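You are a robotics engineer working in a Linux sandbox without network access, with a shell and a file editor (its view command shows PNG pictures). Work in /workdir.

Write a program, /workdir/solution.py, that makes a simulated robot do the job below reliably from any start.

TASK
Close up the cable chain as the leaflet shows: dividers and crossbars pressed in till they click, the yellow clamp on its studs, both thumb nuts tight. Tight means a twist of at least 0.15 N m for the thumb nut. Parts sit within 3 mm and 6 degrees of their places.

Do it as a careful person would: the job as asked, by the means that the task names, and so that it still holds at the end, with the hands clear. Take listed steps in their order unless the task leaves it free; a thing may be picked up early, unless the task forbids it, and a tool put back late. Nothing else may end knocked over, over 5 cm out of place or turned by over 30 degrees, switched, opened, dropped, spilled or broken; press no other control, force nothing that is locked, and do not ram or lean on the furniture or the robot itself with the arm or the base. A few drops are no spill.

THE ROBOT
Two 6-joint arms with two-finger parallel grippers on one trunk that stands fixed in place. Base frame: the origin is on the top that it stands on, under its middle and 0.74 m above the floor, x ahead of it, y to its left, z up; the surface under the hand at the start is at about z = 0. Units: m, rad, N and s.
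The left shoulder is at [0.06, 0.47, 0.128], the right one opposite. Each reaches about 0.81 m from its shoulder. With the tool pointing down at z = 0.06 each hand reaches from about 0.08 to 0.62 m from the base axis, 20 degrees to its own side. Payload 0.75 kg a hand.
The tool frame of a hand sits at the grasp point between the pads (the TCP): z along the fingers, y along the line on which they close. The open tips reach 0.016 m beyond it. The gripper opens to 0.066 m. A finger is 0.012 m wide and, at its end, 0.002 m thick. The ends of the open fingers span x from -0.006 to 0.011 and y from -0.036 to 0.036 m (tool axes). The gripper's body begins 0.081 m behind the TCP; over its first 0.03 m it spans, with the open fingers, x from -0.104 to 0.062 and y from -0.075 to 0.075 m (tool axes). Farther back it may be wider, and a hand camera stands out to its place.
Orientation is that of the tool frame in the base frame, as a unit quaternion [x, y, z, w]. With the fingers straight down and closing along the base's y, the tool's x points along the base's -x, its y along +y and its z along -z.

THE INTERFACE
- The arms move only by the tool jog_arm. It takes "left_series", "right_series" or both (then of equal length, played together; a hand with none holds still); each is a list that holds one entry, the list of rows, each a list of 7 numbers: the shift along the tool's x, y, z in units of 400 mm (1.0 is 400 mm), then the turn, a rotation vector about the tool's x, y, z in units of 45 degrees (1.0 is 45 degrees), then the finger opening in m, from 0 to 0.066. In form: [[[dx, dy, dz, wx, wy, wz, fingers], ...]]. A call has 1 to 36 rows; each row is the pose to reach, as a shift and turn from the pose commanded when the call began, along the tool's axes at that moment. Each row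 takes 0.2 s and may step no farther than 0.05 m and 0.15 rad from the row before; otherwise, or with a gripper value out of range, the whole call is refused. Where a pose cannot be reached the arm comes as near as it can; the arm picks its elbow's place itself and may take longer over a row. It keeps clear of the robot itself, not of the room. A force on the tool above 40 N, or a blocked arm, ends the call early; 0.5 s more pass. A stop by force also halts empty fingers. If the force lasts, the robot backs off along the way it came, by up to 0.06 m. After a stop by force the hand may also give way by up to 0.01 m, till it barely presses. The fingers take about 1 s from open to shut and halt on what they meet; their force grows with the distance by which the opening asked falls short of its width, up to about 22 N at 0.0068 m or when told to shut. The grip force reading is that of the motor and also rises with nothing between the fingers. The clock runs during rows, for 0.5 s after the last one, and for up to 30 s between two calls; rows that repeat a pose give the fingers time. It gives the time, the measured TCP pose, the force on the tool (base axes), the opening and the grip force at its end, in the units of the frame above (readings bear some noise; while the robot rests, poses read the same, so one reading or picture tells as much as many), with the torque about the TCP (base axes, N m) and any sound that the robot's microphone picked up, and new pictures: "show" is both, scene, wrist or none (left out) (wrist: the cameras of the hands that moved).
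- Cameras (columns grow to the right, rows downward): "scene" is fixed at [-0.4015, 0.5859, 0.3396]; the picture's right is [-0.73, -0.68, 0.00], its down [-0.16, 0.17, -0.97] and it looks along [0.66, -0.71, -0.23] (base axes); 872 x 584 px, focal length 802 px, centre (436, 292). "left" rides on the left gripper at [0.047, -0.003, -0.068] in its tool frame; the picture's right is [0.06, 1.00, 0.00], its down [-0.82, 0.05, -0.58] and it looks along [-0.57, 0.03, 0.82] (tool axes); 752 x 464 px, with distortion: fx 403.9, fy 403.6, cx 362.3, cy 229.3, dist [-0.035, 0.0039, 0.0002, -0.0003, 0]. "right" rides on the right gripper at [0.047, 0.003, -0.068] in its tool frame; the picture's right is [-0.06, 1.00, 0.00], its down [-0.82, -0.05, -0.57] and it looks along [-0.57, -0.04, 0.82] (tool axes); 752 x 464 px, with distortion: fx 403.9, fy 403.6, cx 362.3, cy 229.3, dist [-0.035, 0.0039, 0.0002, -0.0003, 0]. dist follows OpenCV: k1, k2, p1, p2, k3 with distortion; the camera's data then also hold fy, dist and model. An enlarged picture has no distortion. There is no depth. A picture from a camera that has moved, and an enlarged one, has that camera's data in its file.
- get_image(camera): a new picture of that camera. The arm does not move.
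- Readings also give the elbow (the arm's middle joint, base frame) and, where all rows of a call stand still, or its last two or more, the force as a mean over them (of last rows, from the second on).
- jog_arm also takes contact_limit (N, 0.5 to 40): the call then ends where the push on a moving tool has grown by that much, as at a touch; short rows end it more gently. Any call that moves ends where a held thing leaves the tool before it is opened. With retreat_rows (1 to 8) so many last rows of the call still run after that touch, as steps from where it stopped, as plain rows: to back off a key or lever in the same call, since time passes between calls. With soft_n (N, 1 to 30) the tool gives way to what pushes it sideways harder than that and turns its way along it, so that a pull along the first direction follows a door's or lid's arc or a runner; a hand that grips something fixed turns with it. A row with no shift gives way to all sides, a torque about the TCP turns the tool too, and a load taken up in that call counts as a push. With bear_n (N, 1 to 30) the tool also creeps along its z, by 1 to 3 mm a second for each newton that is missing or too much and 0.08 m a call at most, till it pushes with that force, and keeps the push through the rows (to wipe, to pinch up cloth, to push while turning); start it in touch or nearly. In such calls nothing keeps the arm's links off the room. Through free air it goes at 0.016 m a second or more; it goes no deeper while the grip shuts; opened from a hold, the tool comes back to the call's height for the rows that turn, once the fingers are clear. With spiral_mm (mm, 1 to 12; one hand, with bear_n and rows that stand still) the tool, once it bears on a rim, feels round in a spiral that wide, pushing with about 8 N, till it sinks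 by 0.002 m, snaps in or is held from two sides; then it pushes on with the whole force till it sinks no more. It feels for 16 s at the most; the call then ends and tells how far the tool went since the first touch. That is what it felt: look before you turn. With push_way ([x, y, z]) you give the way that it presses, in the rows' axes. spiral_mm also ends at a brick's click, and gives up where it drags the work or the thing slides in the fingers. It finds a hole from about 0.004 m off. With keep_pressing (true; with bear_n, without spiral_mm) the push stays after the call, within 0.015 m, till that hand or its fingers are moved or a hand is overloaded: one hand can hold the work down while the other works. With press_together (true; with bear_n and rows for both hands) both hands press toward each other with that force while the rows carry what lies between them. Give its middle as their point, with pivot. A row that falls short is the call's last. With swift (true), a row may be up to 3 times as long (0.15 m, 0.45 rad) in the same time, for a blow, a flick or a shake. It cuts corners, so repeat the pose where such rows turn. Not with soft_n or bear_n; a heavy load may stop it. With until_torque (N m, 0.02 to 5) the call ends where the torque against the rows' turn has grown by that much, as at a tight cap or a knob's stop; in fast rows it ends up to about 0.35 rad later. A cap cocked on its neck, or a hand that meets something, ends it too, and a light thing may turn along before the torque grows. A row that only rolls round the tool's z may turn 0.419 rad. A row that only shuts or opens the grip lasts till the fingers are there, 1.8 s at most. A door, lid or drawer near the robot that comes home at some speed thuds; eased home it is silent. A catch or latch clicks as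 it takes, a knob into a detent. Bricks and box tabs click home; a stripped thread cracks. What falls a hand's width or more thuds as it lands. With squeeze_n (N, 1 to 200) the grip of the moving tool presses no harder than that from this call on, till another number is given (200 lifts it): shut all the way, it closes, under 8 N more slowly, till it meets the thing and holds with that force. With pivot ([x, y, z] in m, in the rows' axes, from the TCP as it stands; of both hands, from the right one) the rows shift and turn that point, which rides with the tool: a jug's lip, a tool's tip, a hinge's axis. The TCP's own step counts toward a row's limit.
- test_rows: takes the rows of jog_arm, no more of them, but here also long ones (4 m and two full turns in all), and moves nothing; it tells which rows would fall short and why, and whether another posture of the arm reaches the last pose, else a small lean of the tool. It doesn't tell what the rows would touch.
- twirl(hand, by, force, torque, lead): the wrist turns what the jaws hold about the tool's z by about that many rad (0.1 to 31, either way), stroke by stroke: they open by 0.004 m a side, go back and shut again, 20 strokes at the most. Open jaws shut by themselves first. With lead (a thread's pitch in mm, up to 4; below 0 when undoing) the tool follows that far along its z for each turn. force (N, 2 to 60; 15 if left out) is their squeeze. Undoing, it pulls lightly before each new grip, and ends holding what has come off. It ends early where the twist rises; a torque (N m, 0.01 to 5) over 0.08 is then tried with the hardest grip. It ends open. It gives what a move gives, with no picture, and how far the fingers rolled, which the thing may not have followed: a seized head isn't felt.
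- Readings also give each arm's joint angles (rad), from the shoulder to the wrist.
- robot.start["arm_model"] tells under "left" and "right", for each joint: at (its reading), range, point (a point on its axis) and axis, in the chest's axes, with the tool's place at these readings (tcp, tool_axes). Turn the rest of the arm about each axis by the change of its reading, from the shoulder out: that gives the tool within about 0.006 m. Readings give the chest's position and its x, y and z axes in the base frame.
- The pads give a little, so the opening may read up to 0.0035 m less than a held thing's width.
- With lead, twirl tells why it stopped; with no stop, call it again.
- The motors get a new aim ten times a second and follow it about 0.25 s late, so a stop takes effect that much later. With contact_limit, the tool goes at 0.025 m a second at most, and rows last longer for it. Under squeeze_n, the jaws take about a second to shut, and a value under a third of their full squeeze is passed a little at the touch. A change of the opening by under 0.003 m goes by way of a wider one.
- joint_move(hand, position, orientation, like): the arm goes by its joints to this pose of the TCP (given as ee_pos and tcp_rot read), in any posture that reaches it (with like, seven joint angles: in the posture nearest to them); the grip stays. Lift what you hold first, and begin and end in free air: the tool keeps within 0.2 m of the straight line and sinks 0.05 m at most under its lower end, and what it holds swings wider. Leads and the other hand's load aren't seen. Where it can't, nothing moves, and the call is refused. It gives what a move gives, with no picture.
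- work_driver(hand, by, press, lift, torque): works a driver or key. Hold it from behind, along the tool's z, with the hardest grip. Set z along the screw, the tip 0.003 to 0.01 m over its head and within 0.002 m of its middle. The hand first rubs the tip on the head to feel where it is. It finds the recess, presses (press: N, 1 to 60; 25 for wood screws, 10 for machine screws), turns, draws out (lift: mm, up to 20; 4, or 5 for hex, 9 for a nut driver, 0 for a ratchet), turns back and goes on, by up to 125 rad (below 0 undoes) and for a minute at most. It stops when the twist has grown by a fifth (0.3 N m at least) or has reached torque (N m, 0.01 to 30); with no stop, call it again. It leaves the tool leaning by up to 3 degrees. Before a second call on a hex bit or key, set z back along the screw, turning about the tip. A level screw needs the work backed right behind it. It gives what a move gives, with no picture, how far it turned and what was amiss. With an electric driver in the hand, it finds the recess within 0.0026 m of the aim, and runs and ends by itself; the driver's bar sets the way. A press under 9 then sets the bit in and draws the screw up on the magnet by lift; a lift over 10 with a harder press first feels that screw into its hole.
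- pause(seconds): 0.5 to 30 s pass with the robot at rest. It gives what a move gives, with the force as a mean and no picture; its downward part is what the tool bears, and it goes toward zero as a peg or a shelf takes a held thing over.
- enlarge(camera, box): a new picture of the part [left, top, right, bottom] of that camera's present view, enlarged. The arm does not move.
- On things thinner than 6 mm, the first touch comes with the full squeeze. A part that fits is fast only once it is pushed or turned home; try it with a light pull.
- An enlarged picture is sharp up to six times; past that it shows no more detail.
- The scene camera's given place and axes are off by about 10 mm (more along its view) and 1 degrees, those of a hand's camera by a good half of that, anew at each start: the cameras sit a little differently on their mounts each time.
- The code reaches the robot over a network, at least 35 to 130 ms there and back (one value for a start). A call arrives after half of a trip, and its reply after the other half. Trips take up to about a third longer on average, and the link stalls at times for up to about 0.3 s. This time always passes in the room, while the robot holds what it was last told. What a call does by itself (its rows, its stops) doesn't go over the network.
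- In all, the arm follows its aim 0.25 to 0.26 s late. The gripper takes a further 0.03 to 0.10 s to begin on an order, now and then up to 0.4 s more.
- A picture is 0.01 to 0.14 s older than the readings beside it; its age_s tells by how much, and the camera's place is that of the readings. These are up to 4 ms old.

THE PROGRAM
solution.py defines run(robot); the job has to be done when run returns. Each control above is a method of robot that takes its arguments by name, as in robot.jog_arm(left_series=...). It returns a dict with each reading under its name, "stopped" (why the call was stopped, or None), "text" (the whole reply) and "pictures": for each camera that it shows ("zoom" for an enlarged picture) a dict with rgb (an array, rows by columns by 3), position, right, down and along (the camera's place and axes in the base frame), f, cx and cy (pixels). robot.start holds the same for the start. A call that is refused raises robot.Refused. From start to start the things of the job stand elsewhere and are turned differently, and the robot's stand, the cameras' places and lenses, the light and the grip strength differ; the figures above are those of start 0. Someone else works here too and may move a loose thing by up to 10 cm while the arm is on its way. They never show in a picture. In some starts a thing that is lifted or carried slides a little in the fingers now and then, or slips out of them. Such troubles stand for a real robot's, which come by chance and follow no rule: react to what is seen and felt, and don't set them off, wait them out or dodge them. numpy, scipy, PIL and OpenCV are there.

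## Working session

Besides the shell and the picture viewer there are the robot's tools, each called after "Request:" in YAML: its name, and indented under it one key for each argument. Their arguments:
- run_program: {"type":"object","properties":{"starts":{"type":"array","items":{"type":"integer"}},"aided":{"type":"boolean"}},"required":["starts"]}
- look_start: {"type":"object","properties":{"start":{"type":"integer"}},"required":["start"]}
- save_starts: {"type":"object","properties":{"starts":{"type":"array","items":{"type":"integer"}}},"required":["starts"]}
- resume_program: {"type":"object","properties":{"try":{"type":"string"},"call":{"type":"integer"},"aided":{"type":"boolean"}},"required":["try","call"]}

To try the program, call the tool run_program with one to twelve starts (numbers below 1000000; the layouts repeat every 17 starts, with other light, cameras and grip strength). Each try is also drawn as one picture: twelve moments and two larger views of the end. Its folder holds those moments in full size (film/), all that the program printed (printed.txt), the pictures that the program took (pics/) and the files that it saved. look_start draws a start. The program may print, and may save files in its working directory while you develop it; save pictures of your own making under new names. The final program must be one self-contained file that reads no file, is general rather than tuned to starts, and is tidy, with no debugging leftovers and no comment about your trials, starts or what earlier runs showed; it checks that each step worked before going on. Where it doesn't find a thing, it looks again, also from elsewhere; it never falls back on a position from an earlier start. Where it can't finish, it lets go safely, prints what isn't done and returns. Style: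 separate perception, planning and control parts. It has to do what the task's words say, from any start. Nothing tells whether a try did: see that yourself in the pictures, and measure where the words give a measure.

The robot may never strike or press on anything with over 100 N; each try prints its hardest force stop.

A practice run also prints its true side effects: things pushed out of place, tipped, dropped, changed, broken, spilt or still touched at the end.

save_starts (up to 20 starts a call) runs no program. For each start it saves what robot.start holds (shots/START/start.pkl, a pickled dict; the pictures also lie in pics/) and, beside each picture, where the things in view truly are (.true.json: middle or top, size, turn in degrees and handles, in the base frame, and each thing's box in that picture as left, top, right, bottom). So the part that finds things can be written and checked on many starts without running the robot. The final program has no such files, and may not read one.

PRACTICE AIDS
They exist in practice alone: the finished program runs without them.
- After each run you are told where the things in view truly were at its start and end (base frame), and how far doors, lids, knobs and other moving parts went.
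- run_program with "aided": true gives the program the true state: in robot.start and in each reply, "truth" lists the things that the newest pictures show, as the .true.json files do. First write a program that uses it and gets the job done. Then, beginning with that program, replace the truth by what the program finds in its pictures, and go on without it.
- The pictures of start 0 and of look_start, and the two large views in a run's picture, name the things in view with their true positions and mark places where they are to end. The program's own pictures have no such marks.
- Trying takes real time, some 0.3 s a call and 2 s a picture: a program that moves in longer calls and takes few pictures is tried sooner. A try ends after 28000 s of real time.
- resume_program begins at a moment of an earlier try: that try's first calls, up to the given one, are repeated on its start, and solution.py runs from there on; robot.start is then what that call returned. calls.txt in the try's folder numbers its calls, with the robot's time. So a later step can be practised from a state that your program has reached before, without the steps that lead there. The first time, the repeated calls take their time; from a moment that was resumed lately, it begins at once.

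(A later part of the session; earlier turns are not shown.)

```bash
cd /workdir/dev; cat src/g_bench.py src/h_plan.py
```

```text
# ======================================================================================
# Perception: what lies where on the bench
# ======================================================================================

class Kind:
    """A kind of loose part. Sizes are given in mm, angles in degrees.

    spans     how wide it is between the fingers along each of its axes
    symmetry  a turn about its z after which it looks the same
    rests     the ways in which it lies, each its pose over a level surface and its pattern, if any
    holds     places for the fingertips in its frame with the hand's heading, the best one first
    tilted    more holds, each with a lean of the hand, for a part that has fallen over
    flank     where along and how deep a long part is held to hand it over and so turn it upright
    touch     the height over its seat at which it first touches; at `engaged` it has gone in
    radius    how far from its middle it has to fit
    slack     how far from where it was last seen it is looked for
    """

    def __init__(self, name, model, spans, symmetry, rests, holds, touch, engaged, radius, slack,
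                 tilted=(), flank=None):
        self.name, self.model, self.symmetry = name, model, symmetry
        self.rests, self.holds, self.tilted, self.flank = rests, holds, tilted, flank
        (self.tone,) = rests[0][1].tones
        self.spans, self.radius = np.multiply(spans, MM), radius * MM
        self.touch, self.engaged = touch * MM, engaged * MM
        self.slack = np.r_[np.multiply(slack[:3], MM), np.radians(slack[3:])]

    def width(self, grip):
        """How wide the part is between the fingers when it has this pose in the hand."""
        return self.spans[np.argmax(np.abs(grip[1, :3]))]

    def alike(self, a, b, distance, angle):
        """Whether two poses of such a part differ by less than a distance and an angle."""
        between = inverse(a) @ b
        yaw = wrap(heading(between), self.symmetry) * (self.symmetry > 90)
        return np.linalg.norm(between[:3, 3]) < distance and np.hypot(yaw, tilt(between)) < angle


DIVIDERS = Kind(
    'divider', DIVIDER, spans=(26, 4, 44), symmetry=180,
    rests=[*((shift(0, s * 2 * MM, 2 * MM) @ turn(x=s * 90), blob_pattern('orange', 26, 40, 4))
             for s in (1, -1)),
           *((shift(z=13 * MM) @ turn(x=s * 90) @ turn(z=90), None) for s in (1, -1))],
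    holds=[(0, 0, 2, 0)],
    tilted=[(0, 1.7, 8, 90, 52), (0, 1, 8, 90, 35), (0, 0, 8, 90, 70), (0, -1.3, 3, 90, 90),
            *((s * 3, 0, z, 0, s * lean)
              for z, lean in ((7, 50), (3, 90), (-4, 130)) for s in (1, -1))],
    touch=7, engaged=4, radius=7, slack=(2, 3, 1.2, 3, 3, 5))
CROSSBARS = Kind(
    'crossbar', CROSSBAR, spans=(21.8, 114, 7.4), symmetry=180,
    rests=[(shift(z=4 * MM), blob_pattern('grey', 22, 110, 11)),
           (shift(z=11 * MM) @ turn(y=90), blob_pattern('grey', 10, 104, 16))],
    holds=[(0, 24, -5, -90), *((0, y, -3, -90) for y in (6, 40, -40))], flank=(34, -3),
    touch=7.8, engaged=3, radius=53, slack=(10, 10, 6, 6, 6, 10))
CLAMPS = Kind(
    'clamp', CLAMP, spans=(24, 144, 18), symmetry=180,
    rests=[(shift(z=z * MM) @ turn(y=roll), blob_pattern('yellow', width, 144, z + 6))
           for roll, width, z in ((0, 24, 9), (180, 24, 9), (90, 18, 12), (-90, 18, 12))],
    holds=[(0, y, -3, 90) for y in (-28, -8, -44)], flank=(49, -3),
    touch=32, engaged=28.5, radius=58, slack=(10, 10, 3, 2, 2, 10))
NUTS = Kind(
    'thumb nut', NUT, spans=(23.3, 23.3, 16), symmetry=15,
    rests=[(shift(z=8 * MM), blob_pattern('dark', 23, 23, 12)),
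           *((shift(0, s * 2.5 * MM, 12 * MM) @ turn(x=s * 90), blob_pattern('dark', 23, 14, 16))
             for s in (1, -1)),
           (shift(z=8 * MM) @ turn(x=180), blob_pattern('yellow', 17, 17, 15))],
    holds=[(-2.5, 0, z, 0) for z in (-2, 2)],
    tilted=[(-3, 0, 0, 0, 48), (-4, 0, 2.5, 0, 90), (1.6, 0, 4.2, 0, -138), (0, 0, 6, 0, 180)],
    touch=14, engaged=10.5, radius=3, slack=(10, 10, 3, 3, 3, 30))

FALLEN_SLACK = np.r_[[7 * MM] * 3, np.radians([10] * 3)]
CLICKING = (DIVIDERS, CROSSBARS)
MOST_LIFTS = 3

# Where the parts belong, in the order of the leaflet's steps.
SEATS = {
    DIVIDERS: [shift(x * MM, y * MM, 0.023) @ turn(z=90) for x, y in SLOTS],
    CROSSBARS: [shift(0, y * MM, 0.050) @ turn(z=90) for y in OPEN_LINKS],
    CLAMPS: [shift(0, STUDS[0][1] * MM, 0.025) @ turn(z=90)],
    NUTS: [shift(x * MM, y * MM, 0.042) for x, y in STUDS],
}
RACK_SEATS = [shift(RACK_X * MM, y * MM, 0.026) for y in RACK_PLACES]
LEVELS = (0.0, 0.011, 0.024, 0.054)    # table, rack, hoses and chain walls
STRAYS = [np.eye(4), shift(x=0.006), shift(x=-0.006), shift(y=0.006), shift(y=-0.006),
          shift(z=0.008)]


class Part:
    """A part with its pose, and the hand's poses at which it could not be taken.

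    A part is `stuck` if it sits in the mouth of a seat but pressing has not brought it home, and
    `astray` if it has been lost and found again, so that it may lie upside down.
    """

    def __init__(self, kind, placed, astray=False):
        self.kind, self.placed, self.astray = kind, placed, astray
        self.failed_holds, self.stuck = [], False

    @property
    def corners(self):
        return carry(self.placed, self.kind.model.corners)

    @property
    def top(self):
        return self.corners[:, 2].max()

    @property
    def slack(self):
        return self.kind.slack if tilt(self.placed) < 30 else FALLEN_SLACK


class Bench:
    """What is known about the things on the bench, in the station's frame."""

    def __init__(self, calibration):
        self.calibration = calibration
        self.loose, self.fitted = [], []
        self.leaflet = None
        self.last_lost, self.unsought = {}, set()
        self.failed_lifts = []

    def of(self, kind):
        return [part for part in self.loose if part.kind is kind]

    def movable(self, kind):
        """The loose parts of a kind, but for one that has stayed behind at lift after lift."""
        return [part for part in self.of(kind) if MOST_LIFTS > sum(
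            np.linalg.norm(place - part.placed[:3, 3]) < 4 * MM for place in self.failed_lifts)]

    def known(self, without=()):
        """All known things as pairs of model and pose."""
        things = [(STATION, np.eye(4)), (ROBOT, inverse(self.calibration.station))]
        things += [(LEAFLET, self.leaflet)] if self.leaflet is not None else []
        return things + [(part.kind.model, part.placed) for part in self.loose + self.fitted
                         if part not in without]

    def missing(self, kind):
        return len(SEATS[kind]) - sum(part.kind is kind for part in self.loose + self.fitted)

    def lose(self, part, place):
        """Note that a part has gone missing about a place."""
        if part in self.loose:
            self.loose.remove(part)
        self.last_lost[part.kind] = place
        self.unsought.add(part.kind)

    def within_reach(self, point):
        point = carry(self.calibration.station, point)
        return any(np.linalg.norm(point - arm.points[1]) < 0.7
                   for arm in self.calibration.kinematics.values())

    def _fit_station(self, view, others, reaches, start=None, slack=(0.05,) * 3 + (0.15,) * 3):
        others = self.known()[1:] + others
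        return view.fit(STATION, np.eye(4), slack, others, start, reaches=reaches)

    def _learn(self, view, fit):
        trusted = fit.support > 0.55 and fit.count > 120
        if trusted:
            self.calibration.learn(view.eye.arm.side, view.joints,
                                   inverse(view.hand) @ fit.placed, 4 * fit.doubt)
        return trusted

    def sight(self, view, others=()):
        """Improve the calibration with a view of the station. Tells whether it was recognised."""
        doubt = self.calibration.sighting_doubt(view.eye.arm.side, view.joints)
        return any(self._learn(view, self._fit_station(view, list(others), reaches, slack=slack))
                   for reaches, slack in (((12, 5, 3), doubt), ((30, 14, 6, 3), 4 * doubt)))

    def find_station(self, views):
        """Find the station in the views of one hand that is not calibrated yet."""
        matches = [(score, placed, view) for view in views for score, placed
                   in STATION_PATTERN.search(Tones(view, []).charts(STATION_PATTERN), 0.12, 1)]
        matches.sort(key=lambda match: -match[0])
        fits = [(self._fit_station(view, [], (24, 12, 6, 3), placed @ shift(y=slip * MM)), view)
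                for _, placed, view in matches[:2] for slip in (0, -PITCH, PITCH)]
        if not fits:
            return False
        fit, best = max(fits, key=lambda pair: pair[0].merit)
        if not self.calibration.last_joints:
            level = shift(*fit.placed[:2, 3]) @ turn(z=heading(fit.placed))
            self.calibration.first_guess, fit.placed = level, inverse(level) @ fit.placed
        if not self._learn(best, fit):
            return False
        for _, _, view in matches:
            if view is not best:
                self.sight(view)
        return True

    def find_leaflet(self, views):
        """The leaflet stands behind the chain, where the bare table is seen to end."""
        charts = np.array([Tones(view, self.known()).chart('table', 0) for view in views])
        bare = np.where(charts.max(0) > 0.5, 1, charts.min(0))
        bare[(CHART[..., 0] < 0.065) | (CHART[..., 0] > 0.25)] = 0
        for _, placed in LEAFLET_PATTERN.search({'table': bare}, 0.3, 1):
            self.leaflet = placed

    def fit(self, view, part, starts=(np.eye(4),), reaches=(10, 5, 3), slack=None, least=0.5):
        """The best fit of a part about where it is thought to be, or None if it is not there.

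        `starts` are changes of its pose to begin from, tried until one fits well.
        """
        fits = []
        for start in starts:
            fits.append(view.fit(part.kind.model, part.placed @ start,
                                 part.slack if slack is None else slack, self.known([part]),
                                 reaches=reaches, spacing=2.5))
            if fits[-1].support > 0.78 and fits[-1].count > 40:
                break
        return max((fit for fit in fits if fit.support > least and fit.count > 15), default=None,
                   key=lambda fit: fit.support + 0.06 * (fit is fits[0]))

    def find_again(self, view, part, reaches):
        """Bring a part's pose up to date. If it is not there any more, look for it in the view."""
        fit = self.fit(view, part, STRAYS, reaches)
        if fit is None:
            self.lose(part, part.placed[:3, 3])
            self.discover([view], part.kind, anyhow=True)
            raise Mishap(f'a {part.kind.name} is not where it was')
        part.placed = fit.placed

    def _sighted(self, kind, placed, views):
        """The surest fit of such a part among some views, with its view, or None."""
        fits = [(fit, view) for view in views if (fit := self.fit(view, Part(kind, placed)))]
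        return min(fits, key=lambda pair: np.trace(pair[0].doubt[:3, :3]) / pair[0].support ** 4,
                   default=None)

    def _is_new(self, kind, placed, view):
        """Whether a sighting is neither a fitted part nor in line with a known loose one."""
        place = placed[:3, 3]
        line = unit(place - inverse(view.ground)[:3, 3])
        offsets = [np.cross(part.placed[:3, 3] - place, line) for part in self.of(kind)]
        offsets += [part.placed[:3, 3] - place for part in self.fitted if part.kind is kind]
        return all(np.linalg.norm(offset) > 0.016 for offset in offsets)

    def find_dividers(self, views):
        """Add the dividers that stand in the rack or in the chain."""
        lost = DIVIDERS in self.last_lost
        for placed in RACK_SEATS + SEATS[DIVIDERS] * lost:
            fit, _ = self._sighted(DIVIDERS, placed, views) or (None, None)
            if fit and fit.support > 0.75 * lost:
                seen = fit.placed
                if all(apart(part.placed, seen)[0] > 0.016 for part in self.loose + self.fitted):
                    upright = DIVIDERS.alike(seen, placed, 4 * MM, 8)
                    self.loose.append(Part(DIVIDERS, placed if upright else seen))

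    def _sightings(self, views, tones, kind, rest, pattern, level):
        """Fits, with their views, where a pattern suggests a part lying in a way and at a level."""
        (tone,) = pattern.tones
        charts = np.array([each.chart(tone, pattern.height + level) for each in tones])
        for _, placed in pattern.search({tone: np.clip(charts.sum(0), -1, 1)}, 0.55):
            near = np.linalg.norm(CHART - placed[:2, 3], axis=-1) < kind.radius + 0.01
            shown = np.maximum(charts[:, near], 0).sum(1)
            clearest = [views[k] for k in np.argsort(-shown)[:3] if shown[k] > 0]
            if self.within_reach(placed[:3, 3]):
                if sighting := self._sighted(kind, shift(z=level) @ placed @ rest, clearest):
                    yield sighting

    def _room(self, model, placed):
        """How far a thing at this pose would be from the table and from all that is known."""
        points = carry(placed, model.surface)
        return min(clearance(points, self.known(), 0.02), points[:, 2].min())

    def _drawn_out(self, model, placed, eye):
        """A pose moved toward the eye until the thing no longer reaches into what is known."""
        nearer = unit(eye - placed[:3, 3])
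        for _ in range(4):
            placed = shift(*nearer * max(0.0, -self._room(model, placed) - MM)) @ placed
        return placed

    def _tumbled(self, view, tones, kind):
        """Fits, with their view, of parts that lie in any way behind patches of their tone."""
        camera = inverse(view.ground)
        for rays in tones.blobs(kind.tone):
            guesses, fits = [], []
            for placed in poses_filling(rays, kind.model):
                if not any(kind.alike(placed, other, NEVER, 22) for other in guesses):
                    guesses.append(placed)
                if len(guesses) == 36:
                    break
            for placed in camera @ guesses:
                part = Part(kind, self._drawn_out(kind.model, placed, camera[:3, 3]))
                fit = self.fit(view, part, reaches=(14, 7, 3), slack=FALLEN_SLACK, least=0.7)
                if fit and fit.merit > 25 and abs(self._room(kind.model, fit.placed)) < 3.5 * MM:
                    fits.append(fit)
            if fits:
                yield max(fits, key=lambda fit: fit.merit), view

    def discover(self, views, kind, anyhow=False):
        """Add the new parts of a kind that the views show standing on the table or in the rack.

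        With `anyhow` they may also have fallen over or lie on top of other things.
        """
        if kind is DIVIDERS:
            self.find_dividers(views[-1::-3])
        tones = [Tones(view, self.known()) for view in views]
        sightings = [sighting for rest, pattern in kind.rests
< truncated lines 299-394 >
....placed @ self.turned @ inverse(self.grip)


class Planner:
    """Chooses arms, grips and ways by what they cost in reach and in room for the hand."""

    def __init__(self, bench, arms):
        self.bench, self.arms = bench, arms

    @staticmethod
    def strain(arm, hand):
        """What it costs an arm to work at a pose and just above it."""
        if tilt(hand @ DOWN) > STEEPEST_LEAN:
            return NEVER
        cost = 0.0
        for height in (0.025, 0.0):
            joints = arm.posture(shift(z=height) @ hand)
            if joints is None or joints[2] < STRAIGHT_ELBOW:
                return NEVER
            cost = max(cost, 10 * max(0.0, 0.6 - joints[2]) + 5 * max(0.0, abs(joints[5]) - 2.6)
                       + 3 * max(0.0, joints[2] - 2.45))
        return cost

    def crowding(self, hand, opening, without=(), wanted=4 * MM):
        """What it costs that the hand comes close to other things."""
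        points = carry(hand, hull(opening))
        room = clearance(points, self.bench.known(without), wanted)
        table = min([0.0] + [part.corners[:, 2].min() for part in without])
        blocked = room < -1.5 * MM or points[:, 2].min() < table - 3 * MM
        return NEVER if blocked else 3 * (1 - room / wanted) ** 2

    def release_opening(self, hand, part, width):
        """The widest opening that there is room for when a part is let go of."""
        openings = [width + 2 * margin for margin in RELEASE_MARGINS]
        return min(openings, key=lambda opening: self.crowding(hand, opening, [part], 1.5 * MM))

    def _taking(self, arm, grip, part, bound):
        """The cost, turn and finger margin of the best way to take a part with a grip.

        Beside a thin part the fingers have to stay close, to land on what it lies on.
        """
        best = bound, None, None
        for turned in turns_of(part.kind):
            hand = part.placed @ turned @ inverse(grip)
            cost = self.strain(arm, hand) + 0.1 * apart(hand, arm.hand)[1] / 180
            cost += 1.5 * sum(distance < 8 * MM and angle < 8
                              for distance, angle in (apart(hand, h) for h in part.failed_holds))
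            option, thin = best, overlap(part, hand) <= 4.5 * MM
            for margin, narrowness in MARGIN_COSTS.items():
                if cost + narrowness < option[0] and (margin < 4 * MM or not thin):
                    crowding = self.crowding(hand, part.kind.width(grip) + 2 * margin, [part])
                    option = cheapest([option, (cost + narrowness + crowding, turned, margin)])
            if option is not best and not arm.meets_itself(hand):
                best = option
        return best

    def putting(self, arm, grip, kind, places, parts=(), height=0.0):
        """The cost and pose of the best way to bring a part to one of some places with a grip.

        The camera should face the middle of the station, as that is what it steers by.
        """
        best, opening = (NEVER, None), kind.width(grip) + 2 * RELEASE_MARGINS[-1]
        for (rank, place), turned in itertools.product(enumerate(places), turns_of(kind)):
            hand = shift(z=height) @ place @ turned @ inverse(grip)
            cost = 0.3 * rank + 0.15 - 0.15 * unit(hand[:2, 3]) @ hand[:2, 0]
            if cost < best[0]:
                cost += self.strain(arm, hand)
            if cost < best[0]:
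                cost += self.crowding(hand, opening, parts, 2 * MM)
                best = cheapest([best, (cost, place @ turned)])
        return best

    def transfer(self, parts, places, height=0.0, bound=NEVER, tilted=False):
        """The best way for one arm to bring one of the parts to one of the places, or None.

        The part is let go of at `height` above that place.
        """
        best, kind = None, parts[0].kind
        for (grip_cost, grip), arm in itertools.product(grips_of(kind, tilted), self.arms):
            if grip_cost >= bound:
                break
            put_cost, goal = self.putting(arm, grip, kind, places, parts, height)
            for part in parts if goal is not None else ():
                cost = grip_cost + put_cost + apart(part.placed, goal)[0]
                if cost < bound:
                    take_cost, turned, margin = self._taking(arm, grip, part, bound - cost)
                    if turned is not None:
                        bound = cost + take_cost
                        best = Transfer(bound, arm, part, grip, turned, margin, goal)
        return best

    def spots(self, kind, rest=None):
        """Free places on the rack for a part, upright or lying, those best for both arms first."""
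        if rest is None and kind is DIVIDERS:
            places = RACK_SEATS
        else:
            rest = turn(z=90 * (kind is CROSSBARS)) @ (kind.rests[0][0] if rest is None else rest)
            places = [shift(RACK_X * MM, y * MM, RACK_TOP * MM) @ rest for y in range(-88, 89, 44)]
        others = [(part.kind.model, part.placed) for part in self.bench.loose]
        return sorted((place for place in places
                       if clearance(carry(place, kind.model.surface), others, 0.03) > 0.025),
                      key=lambda place: abs((self.bench.calibration.station @ place)[1, 3]))

    def set_aside(self, parts):
        """The best way to put one of the parts on the rack, as upright as can be, or None."""
        kind = parts[0].kind
        for rest in [None, *(rest for rest, _ in kind.rests if 45 < tilt(rest) < 135)]:
            if best := self.transfer(parts, self.spots(kind, rest), tilted=True):
                best.final = False
                return best
        return self.taking_overturned(parts)

    def taking_overturned(self, parts):
        """The best way to take a long part that does not lie upright, with no goal yet, or None."""
        best, kind = None, parts[0].kind
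        for (grip_cost, grip), arm, part in itertools.product(
                flank_grips(kind) if kind.flank else (), self.arms, parts):
            bound = best.cost if best else NEVER
            cost, turned, margin = self._taking(arm, grip, part, bound - grip_cost)
            if turned is not None:
                best = Transfer(grip_cost + cost, arm, part, grip, turned, margin, None)
                best.final = False
        return best

    def handover(self, giver, held, taker, kind):
        """For passing on a part with the pose `held` in the giver's hand: that hand's pose, the
        taker's pose relative to it, and the part's pose in the taker's hand."""
        meeting = inverse(self.bench.calibration.station) @ shift(*MEETING_POINT)
        grip, options = shift(z=-3 * MM) @ grips_of(kind, False)[0][1], []
        between = max((held @ turned @ inverse(grip) for turned in turns_of(kind)),
                      key=lambda between: np.linalg.norm(carry(between, FINGERTIP) - FINGERTIP))
        roll = tilt(between) / 2 * (-1 if giver.side == 'left' else 1)
        for yaw in (0, 180):
            hand = meeting @ turn(x=roll) @ downward(0, 0, 0, yaw)
            postures = giver.posture(hand), taker.posture(hand @ between)
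            if tilt(hand @ between @ DOWN) < 115 and all(j is not None for j in postures):
                options.append((np.abs(postures)[:, 5].max(), hand))
        if not options:
            raise Mishap(f'the {kind.name} cannot be handed over')
        return cheapest(options)[1], between, grip

    def delivery(self, parts, seat):
        """The next transfer on the way to a seat, straight there or to the rack first, or None."""
        kind = parts[0].kind
        height = kind.engaged if kind in (CLAMPS, NUTS) else 0.0
        best = self.transfer(parts, [seat], height)
        for spot in self.spots(kind)[:2]:
            bound = (best.cost if best else NEVER) - RELAY_COST
            onward = bound > 0 and self.transfer([Part(kind, spot)], [seat], height, bound)
            first = onward and self.transfer(parts, [spot], 0.0, bound - onward.cost)
            if first:
                best, first.final = first, False
                best.cost += onward.cost + RELAY_COST
        return best or self.set_aside(parts)

    def way_out(self, part):
        """The least shift along its length that draws a part from under the foot of an arm."""
        robot = [(ROBOT, inverse(self.bench.calibration.station))]
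        points = carry(part.placed, part.kind.model.surface)
        ways = [s * length * MM * part.placed[:3, 1] * (1, 1, 0)
                for length in range(0, 45, 5) for s in (1, -1)]
        return max(ways, key=lambda way: clearance(points + way, robot, 9 * MM))

    def in_the_way(self, kind, seat):
        """Loose parts of other kinds that filling a seat would shut in."""
        others = [part for other in SEATS if other is not kind
                  for part in self.bench.movable(other)]
        return [part for part in others if clearance(
            carry(part.placed, part.kind.model.surface), [(kind.model, seat)], 0.03) < 0.02]

    def touching(self, point, yaws, part, way=np.eye(4)):
        """The arm and pose with which shut fingertips best come down on a point of a part, and
        then go some way with it. None if there are none."""
        best = NEVER, None
        for (lean, cost), yaw, arm in itertools.product(LEAN_COSTS.items(), yaws, self.arms):
            hand = downward(*point, yaw, lean)
            cost += max(self.strain(arm, hand), self.strain(arm, way @ hand))
            cost += 0.3 * apart(hand, arm.hand)[1] / 180
            if cost < best[0]:
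                cost += max(self.crowding(each, 0.0, [part]) for each in (hand, way @ hand))
                best = cheapest([best, (cost, (arm, hand))])
        return best[1]

    def freeing(self, part):
        """For dragging a hemmed-in part into the open: the arm, its pose, and the way to go."""
        points = carry(part.placed, part.kind.model.surface)
        points, others = points[points[:, 2] > part.placed[2, 3]], self.bench.known([part])
        ways = DRAG_LENGTH * np.array([turn(z=yaw)[:3, 0] for yaw in range(0, 360, 30)])
        for way in sorted(ways, key=lambda way: -sum(clearance(points + share * way, others, 0.03)
                                                     for share in (0.3, 0.6, 1.0)))[:3]:
            top = (*part.placed[:2, 3], part.top)
            if touching := self.touching(top, range(0, 360, 45), part, shift(*way)):
                return *touching, shift(*way)
        raise Mishap(f'the {part.kind.name} is out of reach')

    def strokes(self, point):
        """For turning a nut with the fingertips at a point: the arm, its pose at the beginning
        of a stroke, and the longest stroke that keeps the hand clear of the leaflet."""
        def is_free(joints, hand):
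            room = clearance(carry(hand, BODY), self.bench.known(), 0.01)
            return joints[2] > STRAIGHT_ELBOW and room > 2 * MM

        hands = [shift(*point) @ turn(z=yaw) @ DOWN @ shift(z=-FINGERTIP[2])
                 for yaw in range(0, 360, 15)]
        options = []
        for arm in self.arms:
            postures = sorted(((joints, hand) for hand in hands
                               if (joints := arm.posture(hand)) is not None),
                              key=lambda posture: posture[0][5])
            for free, span in itertools.groupby(postures, lambda posture: is_free(*posture)):
                span = list(span)
                facets = min((len(span) - 1) // 2, 9)
                if free and facets:
                    joints, hand = span[(len(span) - 1 - 2 * facets) // 2]
                    stroke = facets * NUT_FACET
                    options.append((1 / stroke + max(0.0, 0.6 - joints[2]), arm, hand, stroke))
        if not options:
            raise Mishap('no arm can turn the nut')
        return cheapest(options)[1:]

    def lookout(self, point, preferred_yaw):
        """An arm and a pose from which its camera looks down on a point, or None."""
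        options = []
        for arm, yaw, (lean, cost) in itertools.product(self.arms, range(0, 360, 45),
                                                        ((20, 0.0), (0, 0.5), (-20, 1.5))):
            hand = downward(0, 0, 0, yaw, lean)
            hand = shift(*(point - carry(hand, (-0.035, 0, 0.15)))) @ hand
            cost += self.strain(arm, hand) + abs(wrap(yaw - preferred_yaw)) / 90
            if cost < NEVER and carry(hand, FINGERTIP)[2] > TRAVEL_HEIGHT:
                options.append((cost + self.crowding(hand, WIDE_OPEN, wanted=0.02), arm, hand))
        cost, arm, hand = cheapest(options, (NEVER, None, None))
        return (arm, hand) if cost < NEVER else None

    @staticmethod
    def drawn_in(arm, hand):
        """The pose itself or, if that is too far, the next one toward the shoulder."""
        inward = unit((arm.shoulder - hand[:3, 3]) * (1, 1, 0))
        for pull in np.arange(0, 0.25, 0.01):
            joints = arm.posture(shift(*inward * pull) @ hand)
            if joints is not None and joints[2] > STRAIGHT_ELBOW:
                return shift(*inward * pull) @ hand
        raise Mishap(f'{arm.side} arm finds no way')

    def tall_things(self):
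        return [thing for thing in self.bench.known() if thing[0] in (ROBOT, LEAFLET)]

    def viewpoint(self, arm, hand, back):
        """A pose drawn back toward the camera's side as far as there is room, for a better view."""
        way = back * unit(hand[:3, 0] * (1, 1, 0))
        hands = [self.drawn_in(arm, shift(*share * way) @ hand) for share in (1, 0.5, 0)]
        return max(hands, key=lambda hand: clearance(carry(hand, BODY), self.tall_things(), 5 * MM))

    def route(self, arm, goal):
        """Poses that lead up, over everything on the bench and down to a goal.

        Where the straight way passes the leaflet or the robot too closely, it takes a lane
        between the two.
        """
        ends = [self.drawn_in(arm, raised(hand, TRAVEL_HEIGHT)) for hand in (arm.hand, goal)]
        tall = self.tall_things()
        wanted = min(clearance(carry(hand, BODY), tall, 0.017) for hand in ends) - 2 * MM
        options = []
        for by_lane in ((), (0,), (1,), (0, 1)):
            try:
                way = [ends[0], *(self.drawn_in(arm, shift(LANE_X - ends[k][0, 3]) @ ends[k])
                                  for k in by_lane), ends[1]]
            except Mishap:
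                continue
            postures = [arm.posture(hand) for hand in way]
            room = min(clearance(carry(arm.hand_at(joints), BODY), tall, 0.02)
                       for a, b in zip(postures, postures[1:]) for joints in arm.line(a, b, 0.03))
            options.append((-room, way))
            if room >= wanted:
                break
        way = [arm.hand, *cheapest(options)[1]]
        return [hand for before, hand in zip(way, way[1:])
                if not any(np.allclose(hand, other, atol=MM) for other in (before, goal))] + [goal]
```

```bash
cd /workdir/dev; cat src/i_skill.py
```

```text
# ======================================================================================
# Control: what one arm can do
# ======================================================================================

NUDGES = np.array([(0, 0), (0, 0), (0.9, 0), (-0.9, 0), (0, 0.9), (0, -0.9)]) * MM
SLIPS = [np.eye(4), shift(x=0.005), shift(x=-0.005), shift(z=0.005), turn(y=10), turn(y=-10)]
GRIP_SLACK = np.r_[2.5 * MM, 0.8 * MM, 2 * MM, np.radians([1.0, 3.0, 1.0])]
PRESS_FORCES = (6, 10, 14, 18, 22, 27)
TIGHT, TIGHT_ENOUGH = 0.30, 0.22    # N m as read, which includes the friction of the wrist
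THREAD_PITCH = 1 * MM
LOWEST_TIPS = 0.042    # turning any lower, the fingers would meet the chain's end bracket


class Worker:
    """An arm with its camera. `load` is the part that it holds, `grip` its pose in the hand."""

    def __init__(self, arm, bench, planner):
        self.arm, self.eye, self.bench, self.planner = arm, Eye(arm), bench, planner
        self.load, self.grip = None, np.eye(4)

    def travel(self, hand):
        self.arm.move(*self.planner.route(self.arm, hand))

    def rise(self, height, step=0.03):
        self.arm.move(self.planner.drawn_in(self.arm, shift(z=height) @ self.arm.hand), step=step)

    def descend(self, hand):
        """Go down to a pose near by; close to the arm's own foot, from straight above."""
        above = [raised(hand, self.arm.fingertips[2])] if self.arm.joints[2] > 2.2 else []
        self.arm.move(*above, hand, step=0.03)

    def look(self):
        """A new view, which also refreshes the calibration where it shows the station."""
        view = self.eye.shoot()
        self.bench.sight(view, [(self.load.kind.model, view.hand @ self.grip)] if self.load else [])
        return view

    def feels(self, width):
        """Whether the shut fingers have something of about this width between them."""
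        return max(width - 4 * MM, 1.2 * MM) < self.arm.gap < width + 2 * MM

    @property
    def holds_load(self):
        return self.load is not None and self.feels(self.load.kind.width(self.grip))

    def look_at(self, part, hand, opening):
        """See where a part is from above the pose at which the hand is to meet it."""
        self.arm.opening = opening
        back = 0.025 + 0.08 * max(0.0, -hand[2, 0])
        self.travel(self.planner.viewpoint(self.arm, shift(z=0.07) @ hand, back))
        self.bench.find_again(self.look(), part, (24, 12, 5, 3))

    def approach(self, plan):
        """Go and look at a part. Tells whether it lies as the plan took it to."""
        part, before = plan.part, plan.part.placed
        part.failed_holds.append(plan.grasp)
        self.look_at(part, plan.grasp, plan.width + 2 * plan.margin)
        part.failed_holds.pop()
        return part.kind.alike(before, part.placed, 6 * MM, 8)

    def pick(self, plan):
        """Take a part that the hand has approached."""
        arm, part, kind = self.arm, plan.part, plan.part.kind
        span = overlap(part, plan.grasp)
        part.failed_holds.append(plan.grasp)
        self.descend(shift(z=span + 0.012) @ plan.grasp)
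        self.bench.find_again(self.look(), part, (14, 6, 3))
        if plan.margin < 4 * MM:
            arm.move(shift(z=span + 4 * MM) @ plan.grasp, step=0.03)
            tips = shift(*FINGERTIP)
            arm.aim(tips, shift(z=span) @ plan.grasp @ tips, 0.012)
            arm.sink((arm.hand - plan.grasp)[2, 3], 2)
        else:
            arm.move(shift(z=1 * MM) @ plan.grasp, step=0.015)
        if (arm.hand - plan.grasp)[2, 3] > 2 * MM:
            arm.sink((arm.hand - plan.grasp)[2, 3])
        arm.relax(0.5)
        if apart(arm.hand, plan.grasp)[0] > 6 * MM:
            raise Mishap(f'the fingers do not get around the {kind.name}')
        sideways, _, deep, _, pitch, _ = twist_of(
            inverse(arm.hand) @ part.placed @ plan.turned @ inverse(plan.grip))
        arm.grip(0.0)
        if not self.feels(plan.width):
            raise Mishap(f'missed the {kind.name}')
        self.bench.loose.remove(part)
        self.load, self.grip = part, pose((sideways, 0, deep), (0, pitch, 0)) @ plan.grip
        part.failed_holds, part.stuck = [], False
        self.bench.failed_lifts.append(part.placed[:3, 3])
        if (way := self.planner.way_out(part)).any():
            arm.move(shift(*way) @ shift(z=1 * MM) @ arm.hand, step=0.012)
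        self.rise(0.02, step=0.012)
        if not self.holds_load:
            raise Mishap(f'the {kind.name} slipped out')
        self.bench.failed_lifts.pop()

    def take_over(self, giver, between, grip):
        """Grip the other hand's load, from a pose given relative to that hand."""
        arm, part, hand = self.arm, giver.load, giver.arm.hand @ between
        arm.opening = WIDE_OPEN
        self.travel(hand @ shift(z=-0.05))
        arm.move(hand, step=0.02)
        arm.move(hand)
        arm.grip(0.0)
        if not self.feels(part.kind.width(grip)):
            raise Mishap(f'missed the {part.kind.name} in the other hand')
        self.load, self.grip, giver.load = part, grip, None

    def back_off(self):
        """Open the fingers and draw them straight back."""
        self.arm.grip(WIDE_OPEN)
        self.arm.move(self.arm.hand @ shift(z=-0.06), step=0.02)

    def check_grip(self):
        """Measure in a new view how the load lies in the fingers."""
        kind, view = self.load.kind, self.look()
        if not self.holds_load:
            raise Mishap(f'lost the {kind.name}')
        slack = np.kron(np.eye(2), np.abs(self.grip[:3, :3].T)) @ GRIP_SLACK
        slack[5] = kind.slack[5] if kind is NUTS else slack[5]
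        tips = inverse(self.grip) @ shift(*FINGERTIP)
        fit = self.bench.fit(view, Part(kind, view.hand @ self.grip),
                             [tips @ slip @ inverse(tips) for slip in SLIPS], (36, 18, 8, 3), slack,
                             least=0.42)
        if fit is None:
            raise Mishap(f'cannot see the {kind.name} in the fingers')
        self.grip = inverse(view.hand) @ fit.placed

    def height_over(self, goal):
        return (self.arm.hand @ self.grip - goal)[2, 3]

    def holding_at(self, goal, height):
        """The hand's pose that holds the load at a height over a goal."""
        return shift(z=height) @ goal @ inverse(self.grip)

    def sinks_in(self, goal):
        """Lower the load gently for as long as it gives way. Tells whether it has gone in."""
        kind, before = self.load.kind, NEVER
        self.arm.sink(self.height_over(goal) - kind.touch + 3 * MM)
        while (height := self.height_over(goal)) < before - 0.8 * MM:
            self.arm.sink(np.clip(height - kind.engaged + 2 * MM, 0, 3 * MM), 3)
            if self.height_over(goal) < kind.engaged:
                return True
            before = height
        return False

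    def insert(self, goal):
        """Bring the load over its seat and lower it until it has gone in."""
        arm, kind = self.arm, self.load.kind
        foot = shift(z=kind.model.low[2])
        self.travel(self.holding_at(goal, kind.touch + 0.025))
        self.check_grip()
        for nudge in NUDGES:
            arm.move(self.holding_at(goal, kind.touch + 5 * MM), step=0.03)
            self.check_grip()
            if self.height_over(goal) < kind.touch + 1 * MM:
                self.rise(kind.touch + 4 * MM - self.height_over(goal))
            arm.aim(self.grip @ foot, shift(*nudge, kind.touch) @ goal @ foot, kind.radius)
            if self.sinks_in(goal):
                return
        raise Mishap(f'the {kind.name} does not go in')

    def withdraw(self, part):
        """Lift the fingers clear of a part."""
        self.rise(max(part.top + 8 * MM - self.arm.fingertips[2], 0.01), step=0.012)

    def release(self):
        """Let go of the load, which is a loose part from then on, and return it."""
        part, self.load = self.load, None
        part.placed = self.arm.hand @ self.grip
        self.bench.loose.append(part)
        self.arm.relax(0.75)
        self.arm.grip(self.planner.release_opening(self.arm.hand, part, part.kind.width(self.grip)))
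        self.withdraw(part)
        return part

    def lay_down(self, goal):
        """Put the load on the rack."""
        if self.load.kind is DIVIDERS and tilt(goal) < 1:
            self.insert(goal)
        else:
            self.travel(self.holding_at(goal, 0.02))
            self.check_grip()
            self.arm.move(self.holding_at(goal, 3 * MM), step=0.02)
        self.arm.sink(self.height_over(goal), 1)
        self.release()

    def put_away(self):
        """Put the load on the best free place of the rack."""
        kind = self.load.kind
        _, goal = self.planner.putting(self.arm, self.grip, kind, self.planner.spots(kind))
        if goal is None:
            raise Mishap(f'there is no place for the {kind.name}')
        self.lay_down(goal)

    def press(self):
        """Press down ever harder until something clicks."""
        for force in PRESS_FORCES:
            if not self.arm.ear.has_clicked:
                self.arm.sink(1 * MM, force)

    def touch(self, hand):
        """Bring the shut fingertips down to a pose, where they meet something."""
        arm, over = self.arm, shift(z=8 * MM) @ hand
        arm.opening = 0.0
        if apart(arm.hand, over)[0] < 0.06 and arm.fingertips[2] > carry(over, FINGERTIP)[2]:
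            arm.move(over, step=0.02)
        else:
            self.travel(over)
        arm.grip(0.0)
        tips = shift(*FINGERTIP)
        arm.aim(tips, hand @ tips, 0.005, tolerance=1.2 * MM)
        arm.sink((arm.hand - hand)[2, 3])

    def press_on(self, hand, part):
        """Press on a part with the shut fingertips at a pose."""
        self.touch(hand)
        if part.kind in CLICKING:
            self.press()
        else:
            self.arm.sink(1 * MM, 4)
        self.withdraw(part)

    def drag(self, hand, way, part):
        """Slide a part some way with the shut fingertips on its top."""
        self.touch(hand)
        self.arm.sink(1 * MM, 2)
        self.arm.slide(way, 3)
        part.placed = way @ part.placed
        self.withdraw(part)

    def inspect(self, part):
        """Step back from a part just worked on, and see where it is."""
        arm = self.arm
        above = raised(shift(z=5 * MM) @ arm.hand, WALL_TOP * MM + 0.02)
        back = 0.035 if part.kind is CROSSBARS and arm.gap < MM else 0.006
        arm.opening = max(arm.opening, 0.04)
        arm.move(self.planner.drawn_in(arm, above),
                 self.planner.viewpoint(arm, shift(z=0.008) @ above, back), step=0.025)
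        self.bench.find_again(self.look(), part, (16, 6, 3))

    def centre(self, start, height):
        """Bring the open fingers back around a nut at a height where they have strayed."""
        arm, tips = self.arm, shift(z=FINGERTIP[2])
        height = max(height + 1.5 * MM, LOWEST_TIPS + 2.5 * MM)
        hand = shift(z=height - (start @ tips)[2, 3]) @ start
        for _ in range(3):
            miss = (arm.hand @ tips - hand @ tips)[:3, 3]
            if np.linalg.norm(miss[:2]) < 2 * MM and LOWEST_TIPS - height < miss[2] < 2.5 * MM:
                return
            if miss[2] < 2 * MM:
                arm.move(shift(z=3.5 * MM) @ hand, step=0.02)
            arm.aim(tips, hand @ tips, 0.003, tolerance=0.7 * MM)
            arm.sink((arm.hand - hand)[2, 3])

    def tighten(self):
        """Turn on in small steps. Tells whether the nut is tight.

        A weak grip slides before the twist is high; then a lower one and some more steps will do.
        """
        arm, twists = self.arm, []
        while len(twists) < 9 or max(twists) > TIGHT_ENOUGH:
            arm.must_play([arm.command + 0.08 * WRIST_ROLL] * 4)
            twists.append(arm.twist)
            if twists[-1] > TIGHT or max(twists[:-3], default=0) > TIGHT_ENOUGH:
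                return True
        return False

    def screw(self, nut, start, stroke):
        """Run a nut down its stud in strokes that begin at the pose `start`, and tighten it."""
        arm, wide = self.arm, NUTS.spans[0] + 2 * RELEASE_MARGINS[0]
        arm.opening = wide
        self.travel(shift(z=0.03) @ start)
        self.bench.find_again(self.look(), nut, (16, 6, 3))
        arm.move(shift(z=8 * MM) @ start, step=0.02)
        turned, stiff = 0.0, False
        while turned < 70:
            self.centre(start, nut.placed[2, 3] - THREAD_PITCH * turned / (2 * np.pi))
            first = arm.joints[5]
            arm.grip(0.0)
            if not self.feels(NUTS.spans[0]):
                raise Mishap('the nut is not between the fingers')
            tight = stiff and self.tighten()
            stiff = not stiff and not arm.roll(stroke, pace=0.3, until_torque=0.15)
            if tight:
                arm.relax()
            arm.grip(wide)
            if tight:
                return self.withdraw(nut)
            turned += max(arm.joints[5] - first, 1.0)
            if not arm.roll(first - arm.joints[5]):
                raise Mishap('the fingers catch on something beside the nut')
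        raise Mishap('the nut does not get tight')
```

```bash
cd /workdir/dev; cat src/j_job.py
```

```text
# ======================================================================================
# The job
# ======================================================================================

# Fingertip places (mm), headings and leans of the left hand in the base frame, mirrored for the
# right one: where it looks at the bench from, and where it waits.
OUTLOOKS = [(330, 270, 250, 90, 20), (380, 330, 250, -20, 15), (170, 100, 230, 0, 20),
            (310, 340, 250, -90, 20), (220, 230, 250, -135, 20), (340, 130, 190, -180, 15)]
PARKING = (300, 420, 220, -45, 0)
SEARCH_GRID = [(x * MM, y * MM, 0.0) for x in (90, 230, 370, 510) for y in range(-520, 521, 130)]
BEHIND_CHAIN = np.array([0.085, -0.08, 0.0])
SEARCH_STOPS = 80
TRIES = 8


def attempt(step, *arguments):
    """Do a step and give what went wrong, or None. Equations without a solution count as such."""
    try:
        step(*arguments)
    except (Mishap, ValueError) as mishap:
        print(mishap)
        return mishap
    return None


class Job:
    """Surveys the bench and then fills the seats in the leaflet's order."""

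    def __init__(self, robot):
        start = robot.start
        self.calibration = Calibration({
            side: Kinematics(start['arm_model'][side], start['chest position']) for side in SIDES})
        self.bench, self.ear = Bench(self.calibration), Ear()
        self.arms = [Arm(robot, side, self.calibration, self.ear) for side in SIDES]
        self.planner = Planner(self.bench, self.arms)
        self.workers = {arm: Worker(arm, self.bench, self.planner) for arm in self.arms}
        self.busy = None
        self.open_seats = {kind: list(seats) for kind, seats in SEATS.items()}

    def mirrored(self, arm, x, y, z, yaw, lean):
        side = 1 if arm.side == 'left' else -1
        hand = downward(x * MM, side * y * MM, z * MM, side * yaw, lean)
        return inverse(self.calibration.station) @ hand

    def park(self):
        if self.busy:
            self.busy.travel(self.mirrored(self.busy.arm, *PARKING))
            self.busy = None

    def use(self, arm):
        """The arm's worker, once the other arm is out of the way."""
        if self.busy is not self.workers[arm]:
            self.park()
            self.busy = self.workers[arm]
        return self.busy

    def tour(self, arm):
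        """Look around with one hand until its camera and the station are known."""
        eye, views = self.workers[arm].eye, []
        for offset in ((0, 0, 0, 0, 0), (-30, -30, -20, 15, -10), (-50, 20, 10, -20, -5)):
            for outlook in OUTLOOKS:
                arm.move(self.mirrored(arm, *np.add(outlook, offset)))
                views.append(eye.shoot())
            arm.move(self.mirrored(arm, *PARKING))
            if eye.find_mount(views[-6::3]) and self.bench.find_station(views[-6:]):
                return views
        raise Mishap('the cable chain was not found')

    def survey(self):
        left, right = self.arms
        left.anchor()
        right.anchor()
        right.move(self.mirrored(right, *PARKING))
        views = self.tour(left) + self.tour(right)
        self.bench.find_leaflet(views)
        for kind in SEATS:
            self.bench.discover(views, kind)

    def search(self, kind, stops):
        """Look for a missing part from place to place, beginning where it was lost."""
        near = self.bench.last_lost.get(kind, BEHIND_CHAIN) * (1, 1, 0)
        grid = sorted(carry(inverse(self.calibration.station), SEARCH_GRID),
                      key=lambda point: np.linalg.norm(point - near))
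        missing = self.bench.missing(kind)
        self.bench.unsought.discard(kind)
        for point, yaw in list(itertools.product([near, *grid], (180, 45)))[:stops]:
            if lookout := self.planner.lookout(point, yaw):
                worker = self.use(lookout[0])
                worker.arm.opening = WIDE_OPEN
                worker.travel(lookout[1])
                self.bench.discover([worker.look()], kind, anyhow=True)
                if self.bench.missing(kind) < missing:
                    return

    def take_stock(self, kind):
        """Look for a part that has just gone missing, and everywhere if no other one is left."""
        if self.bench.missing(kind) > 0 and not self.bench.movable(kind):
            self.search(kind, SEARCH_STOPS)
        elif self.bench.missing(kind) > 0 and kind in self.bench.unsought:
            self.search(kind, 4)
        if not self.bench.movable(kind):
            trouble = 'cannot be lifted' if self.bench.of(kind) else 'was not found'
            raise Impasse(f'a {kind.name} {trouble}')

    def free(self, part):
        """Drag a part that the fingers cannot get around into the open."""
        for _ in range(2):
            arm, hand, way = self.planner.freeing(part)
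            worker, before = self.use(arm), part.placed
            worker.look_at(part, hand, 0.04)
            if part.kind.alike(before, part.placed, 3 * MM, 8):
                worker.drag(hand, way, part)
                return worker.inspect(part)

    def fetch(self, parts, plan_for):
        """Take up one of the parts, planning anew as long as it is not where it was seen."""
        for _ in range(6):
            plan = plan_for(parts)
            if plan is None:
                self.free(parts[0])
            elif (worker := self.use(plan.arm)).approach(plan):
                worker.pick(plan)
                return worker, plan
        raise Mishap(f'the {parts[0].kind.name} cannot be taken')

    def hand_over(self, giver):
        """Pass the load to the other hand, which takes it by its top. Gives that hand's worker."""
        (taker,) = set(self.workers.values()) - {giver}
        hand, between, grip = self.planner.handover(giver.arm, giver.grip, taker.arm,
                                                    giver.load.kind)
        giver.travel(hand)
        try:
            taker.take_over(giver, between, grip)
        finally:
            self.busy, holder = (giver, taker) if taker.load else (taker, giver)
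            attempt(self.busy.back_off)
            self.use(holder.arm)
        return taker

    def shelve(self, worker, plan):
        """Put the part just taken on the rack, turning it upright if the plan has no goal."""
        if plan.goal is None:
            self.hand_over(worker).put_away()
        else:
            worker.lay_down(plan.goal)

    def candidates(self, kind):
        """The loose parts to choose from: one that lies in the chain has to be taken first."""
        parts = self.bench.movable(kind)
        return [part for part in parts if kind in CLICKING and abs(part.placed[0, 3]) < 0.06
                and -0.25 < part.placed[1, 3] < 0.2] or parts

    def deliver(self, kind, seat):
        """Bring a part into the mouth of a seat, by way of the rack if need be."""
        for part in self.planner.in_the_way(kind, seat):
            self.shelve(*self.fetch([part], self.planner.set_aside))
        for _ in range(5):
            worker, plan = self.fetch(self.candidates(kind),
                                      lambda parts: self.planner.delivery(parts, seat))
            if plan.final:
                worker.insert(plan.goal)
                if kind is DIVIDERS:
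                    worker.press()
                part = worker.release()
                if kind is CLAMPS:
                    part.placed = seat
                if kind is not NUTS and not self.ear.has_clicked:
                    worker.inspect(part)
                return part
            self.shelve(worker, plan)
        raise Mishap(f'the {kind.name} cannot be brought to its place')

    @staticmethod
    def in_mouth(part, seat):
        """Whether a part needs nothing more than to be pressed or screwed home."""
        lowered = shift(z=-np.clip((part.placed - seat)[2, 3], 0, part.kind.engaged)) @ part.placed
        return not part.stuck and part.kind.alike(lowered, seat, 3 * MM, 8)

    def is_home(self, part, seat):
        if part.kind in CLICKING:
            return self.ear.has_clicked
        return part.kind.alike(part.placed, seat, 2.5 * MM, 4)

    def press_at(self, part, seat, along=0.0):
        """Press once on a part in its seat, some share of the way from its middle to an end."""
        kind = part.kind
        point = carry(seat, (0, along * kind.radius * (kind is not DIVIDERS), kind.model.high[2]))
        point[2] += max(0.0, (part.placed - seat)[2, 3])
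        yaw = heading(seat) + kind.holds[0][3]
        arm, hand = self.planner.touching(point, (yaw, yaw + 180), part) or (None, None)
        if arm:
            self.use(arm).press_on(hand, part)
        return arm

    def press_home(self, part, seat):
        """Press on a part in the mouth of its seat, in the middle and then toward its ends."""
        kind = part.kind
        for along in (0.0, 0.7, -0.7):
            if self.is_home(part, seat):
                return
            if not self.in_mouth(part, seat):
                raise Mishap(f'the {kind.name} is not in its place')
            if self.press_at(part, seat, along) and not self.ear.has_clicked:
                self.busy.inspect(part)
        if not self.is_home(part, seat):
            part.stuck = True
            if part.astray and kind.flank:
                part.placed = part.placed @ turn(y=180)
            raise Mishap(f'the {kind.name} does not go home')

    def screw_home(self, nut, seat):
        arm, start, stroke = self.planner.strokes(seat[:3, 3] + (0, 0, 4 * MM))
        worker = self.use(arm)
        worker.screw(nut, start, stroke)
        nut.placed = seat
        worker.inspect(nut)
        if not self.is_home(nut, seat):
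            raise Mishap('the nut is not down on the clamp')

    def fit_part(self, kind, seat):
        """Put one part in its seat and make it fast."""
        self.take_stock(kind)
        begun = [part for part in self.bench.of(kind) if self.in_mouth(part, seat)]
        part = begun[0] if begun else self.deliver(kind, seat)
        (self.screw_home if kind is NUTS else self.press_home)(part, seat)
        part.placed = seat
        self.bench.loose.remove(part)
        self.bench.fitted.append(part)

    def recover(self):
        """After a mishap: put down what is still held, open the fingers and lift the hand."""
        worker = self.busy
        if worker is None:
            return
        arm, part = worker.arm, worker.load
        if worker.holds_load:
            attempt(worker.put_away)
        if worker.load:
            self.bench.lose(part, arm.fingertips)
            worker.load = None
        arm.anchor()
        arm.grip(min(max(arm.opening, arm.gap + 2 * RELEASE_MARGINS[-1]), WIDE_OPEN))
        arm.unwind()
        if arm.fingertips[2] < TRAVEL_HEIGHT - 5 * MM:
            worker.rise(TRAVEL_HEIGHT - arm.fingertips[2])

    def persist(self, step, *arguments):
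        """Do a step, trying again after mishaps. Tells whether that succeeded."""
        self.ear.await_click()
        for _ in range(TRIES):
            mishap = attempt(step, *arguments)
            if mishap is None or isinstance(mishap, Impasse):
                return mishap is None
            attempt(self.recover)
        return False

    def has_popped(self):
        """Whether fewer parts were heard to snap in and stay than have been fitted."""
        return self.ear.snapped_in < sum(part.kind in CLICKING for part in self.bench.fitted)

    def work(self):
        self.survey()
        for kind, seats in self.open_seats.items():
            seats[:] = [seat for seat in seats if not self.persist(self.fit_part, kind, seat)]
            for part in self.bench.fitted:
                if part.kind is kind and kind in CLICKING and self.has_popped():
                    self.persist(self.press_at, part, part.placed)
            if seats:
                break

    def report(self):
        undone = [f'{len(seats)} {kind.name}(s)'
                  for kind, seats in self.open_seats.items() if seats]
        undone += ['a part that popped out again'] * self.has_popped()
        print(f'Not fitted: {", ".join(undone)}.' if undone else 'The cable chain is closed up.')


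def run(robot):
    job = Job(robot)
    attempt(job.work)
    job.persist(job.park)
    job.report()
```

```bash
cd /workdir/dev; sed -n 290,320p src/g_bench.py; sed -n 1,92p src/h_plan.py
```

```text
    def discover(self, views, kind, anyhow=False):
        """Add the new parts of a kind that the views show standing on the table or in the rack.

        With `anyhow` they may also have fallen over or lie on top of other things.
        """
        if kind is DIVIDERS:
            self.find_dividers(views[-1::-3])
        tones = [Tones(view, self.known()) for view in views]
        sightings = [sighting for rest, pattern in kind.rests
                     if pattern and (anyhow or tilt(rest) < 1)
                     for level in (LEVELS if anyhow else LEVELS[:1])
                     for sighting in self._sightings(views, tones, kind, rest, pattern, level)]
        if anyhow and not any(fit.support > 0.8 for fit, _ in sightings):
            sightings += self._tumbled(views[-1], tones[-1], kind)
        for fit, view in sorted(sightings, key=lambda sighting: -sighting[0].support):
            credible = fit.support > 0.68 or tilt(fit.placed) < 30
            if credible and self._is_new(kind, fit.placed, view):
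                flip = turn(y=180 * (kind is CROSSBARS and tilt(fit.placed) > 110))
                self.loose.append(Part(kind, fit.placed @ flip, anyhow))


# ======================================================================================
# Planning: grips, routes and viewpoints
# ======================================================================================

LEAN_COSTS = {0: 0.0, -10: 0.6, 10: 0.7, -20: 1.6, 20: 1.9, -30: 4.0, 30: 4.0}
MARGIN_COSTS = {6 * MM: 0.0, 3 * MM: 1.0, 1 * MM: 2.5}
STEEPEST_LEAN = 56
RELAY_COST = 2.5
DRAG_LENGTH = 0.025
RELEASE_MARGINS = (9 * MM, 6.5 * MM, 4.3 * MM)
TRAVEL_HEIGHT = 0.095
LANE_X = -0.08
NUT_FACET = np.pi / 6
STRAIGHT_ELBOW = 0.25
MEETING_POINT = (0.25, 0.0, 0.2)    # in the base frame

# Points on the gripper's body and camera, with some room to spare.
BODY = np.vstack([box('unknown', (-108, 66), (-78, 78), (-200, -79)).surface(20 * MM),
                  box('unknown', (25, 75), (-25, 25), (-80, -55)).surface(12 * MM)])


@functools.cache
def hull(opening):
    """Points on the outside of the hand at an opening in m."""
    side = opening / 2 / MM + 32
    fingers = np.vstack([s.surface(3 * MM) for s in fingers_model(opening).solids[::2]])
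    carriers = box('unknown', (-28, 22), (-side, side), (-80, -41)).surface(12 * MM)
    return np.vstack([fingers, carriers, BODY])


def downward(x, y, z, yaw, lean=0.0):
    """The hand with its fingertips at a point, leaning about the line on which they close."""
    return shift(x, y, z) @ turn(z=yaw) @ DOWN @ turn(y=lean) @ shift(*-FINGERTIP)


def raised(hand, height):
    """The hand moved up until its fingertips are at least at a height."""
    return shift(z=max(0.0, height - carry(hand, FINGERTIP)[2])) @ hand


def grips_of(kind, tilted):
    """The poses that a part may have in the hand, with their costs, the cheapest first."""
    holds = [(0.9 * rank + cost, (*hold, lean))
             for rank, hold in enumerate(kind.holds) for lean, cost in LEAN_COSTS.items()]
    holds += [(8 + 0.3 * rank, hold) for rank, hold in enumerate(kind.tilted) if tilted]
    return [(cost, inverse(downward(x * MM, y * MM, z * MM, yaw, lean)))
            for cost, (x, y, z, yaw, lean) in sorted(holds)]


def flank_grips(kind):
    """The same for taking a long part near an end when it lies on its side or upside down."""
    y, z = np.multiply(kind.flank, MM)
    return [(cost, inverse(turn(y=roll) @ downward(0, s * y, z, 90, lean)))
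            for lean, cost in LEAN_COSTS.items() for s in (1, -1) for roll in (90, -90, 180)]


def turns_of(kind):
    return [turn(z=angle) for angle in range(0, 360, kind.symmetry)]


def cheapest(options, otherwise=None):
    """The option whose first entry is the least."""
    return min(options, key=lambda option: option[0], default=otherwise)


def overlap(part, hand):
    """How far below a part's top the lowest corner of the fingertips lies."""
    return part.top - carry(hand, FINGERTIP)[2] + 5 * MM * abs(hand[2, 0])


class Transfer:
    """How an arm is to take a part and where it is to put it.

    `grip` is the part's pose in the hand once it is `turned` into a pose that looks the same.
    """

    def __init__(self, cost, arm, part, grip, turned, margin, goal):
        self.cost, self.arm, self.part, self.grip = cost, arm, part, grip
        self.turned, self.margin, self.goal = turned, margin, goal
        self.width, self.final = part.kind.width(grip), True

    @property
    def grasp(self):
        return self.part.placed @ self.turned @ inverse(self.grip)


class Planner:
    """Chooses arms, grips and ways by what they cost in reach and in room for the hand."""

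    def __init__(self, bench, arms):
```

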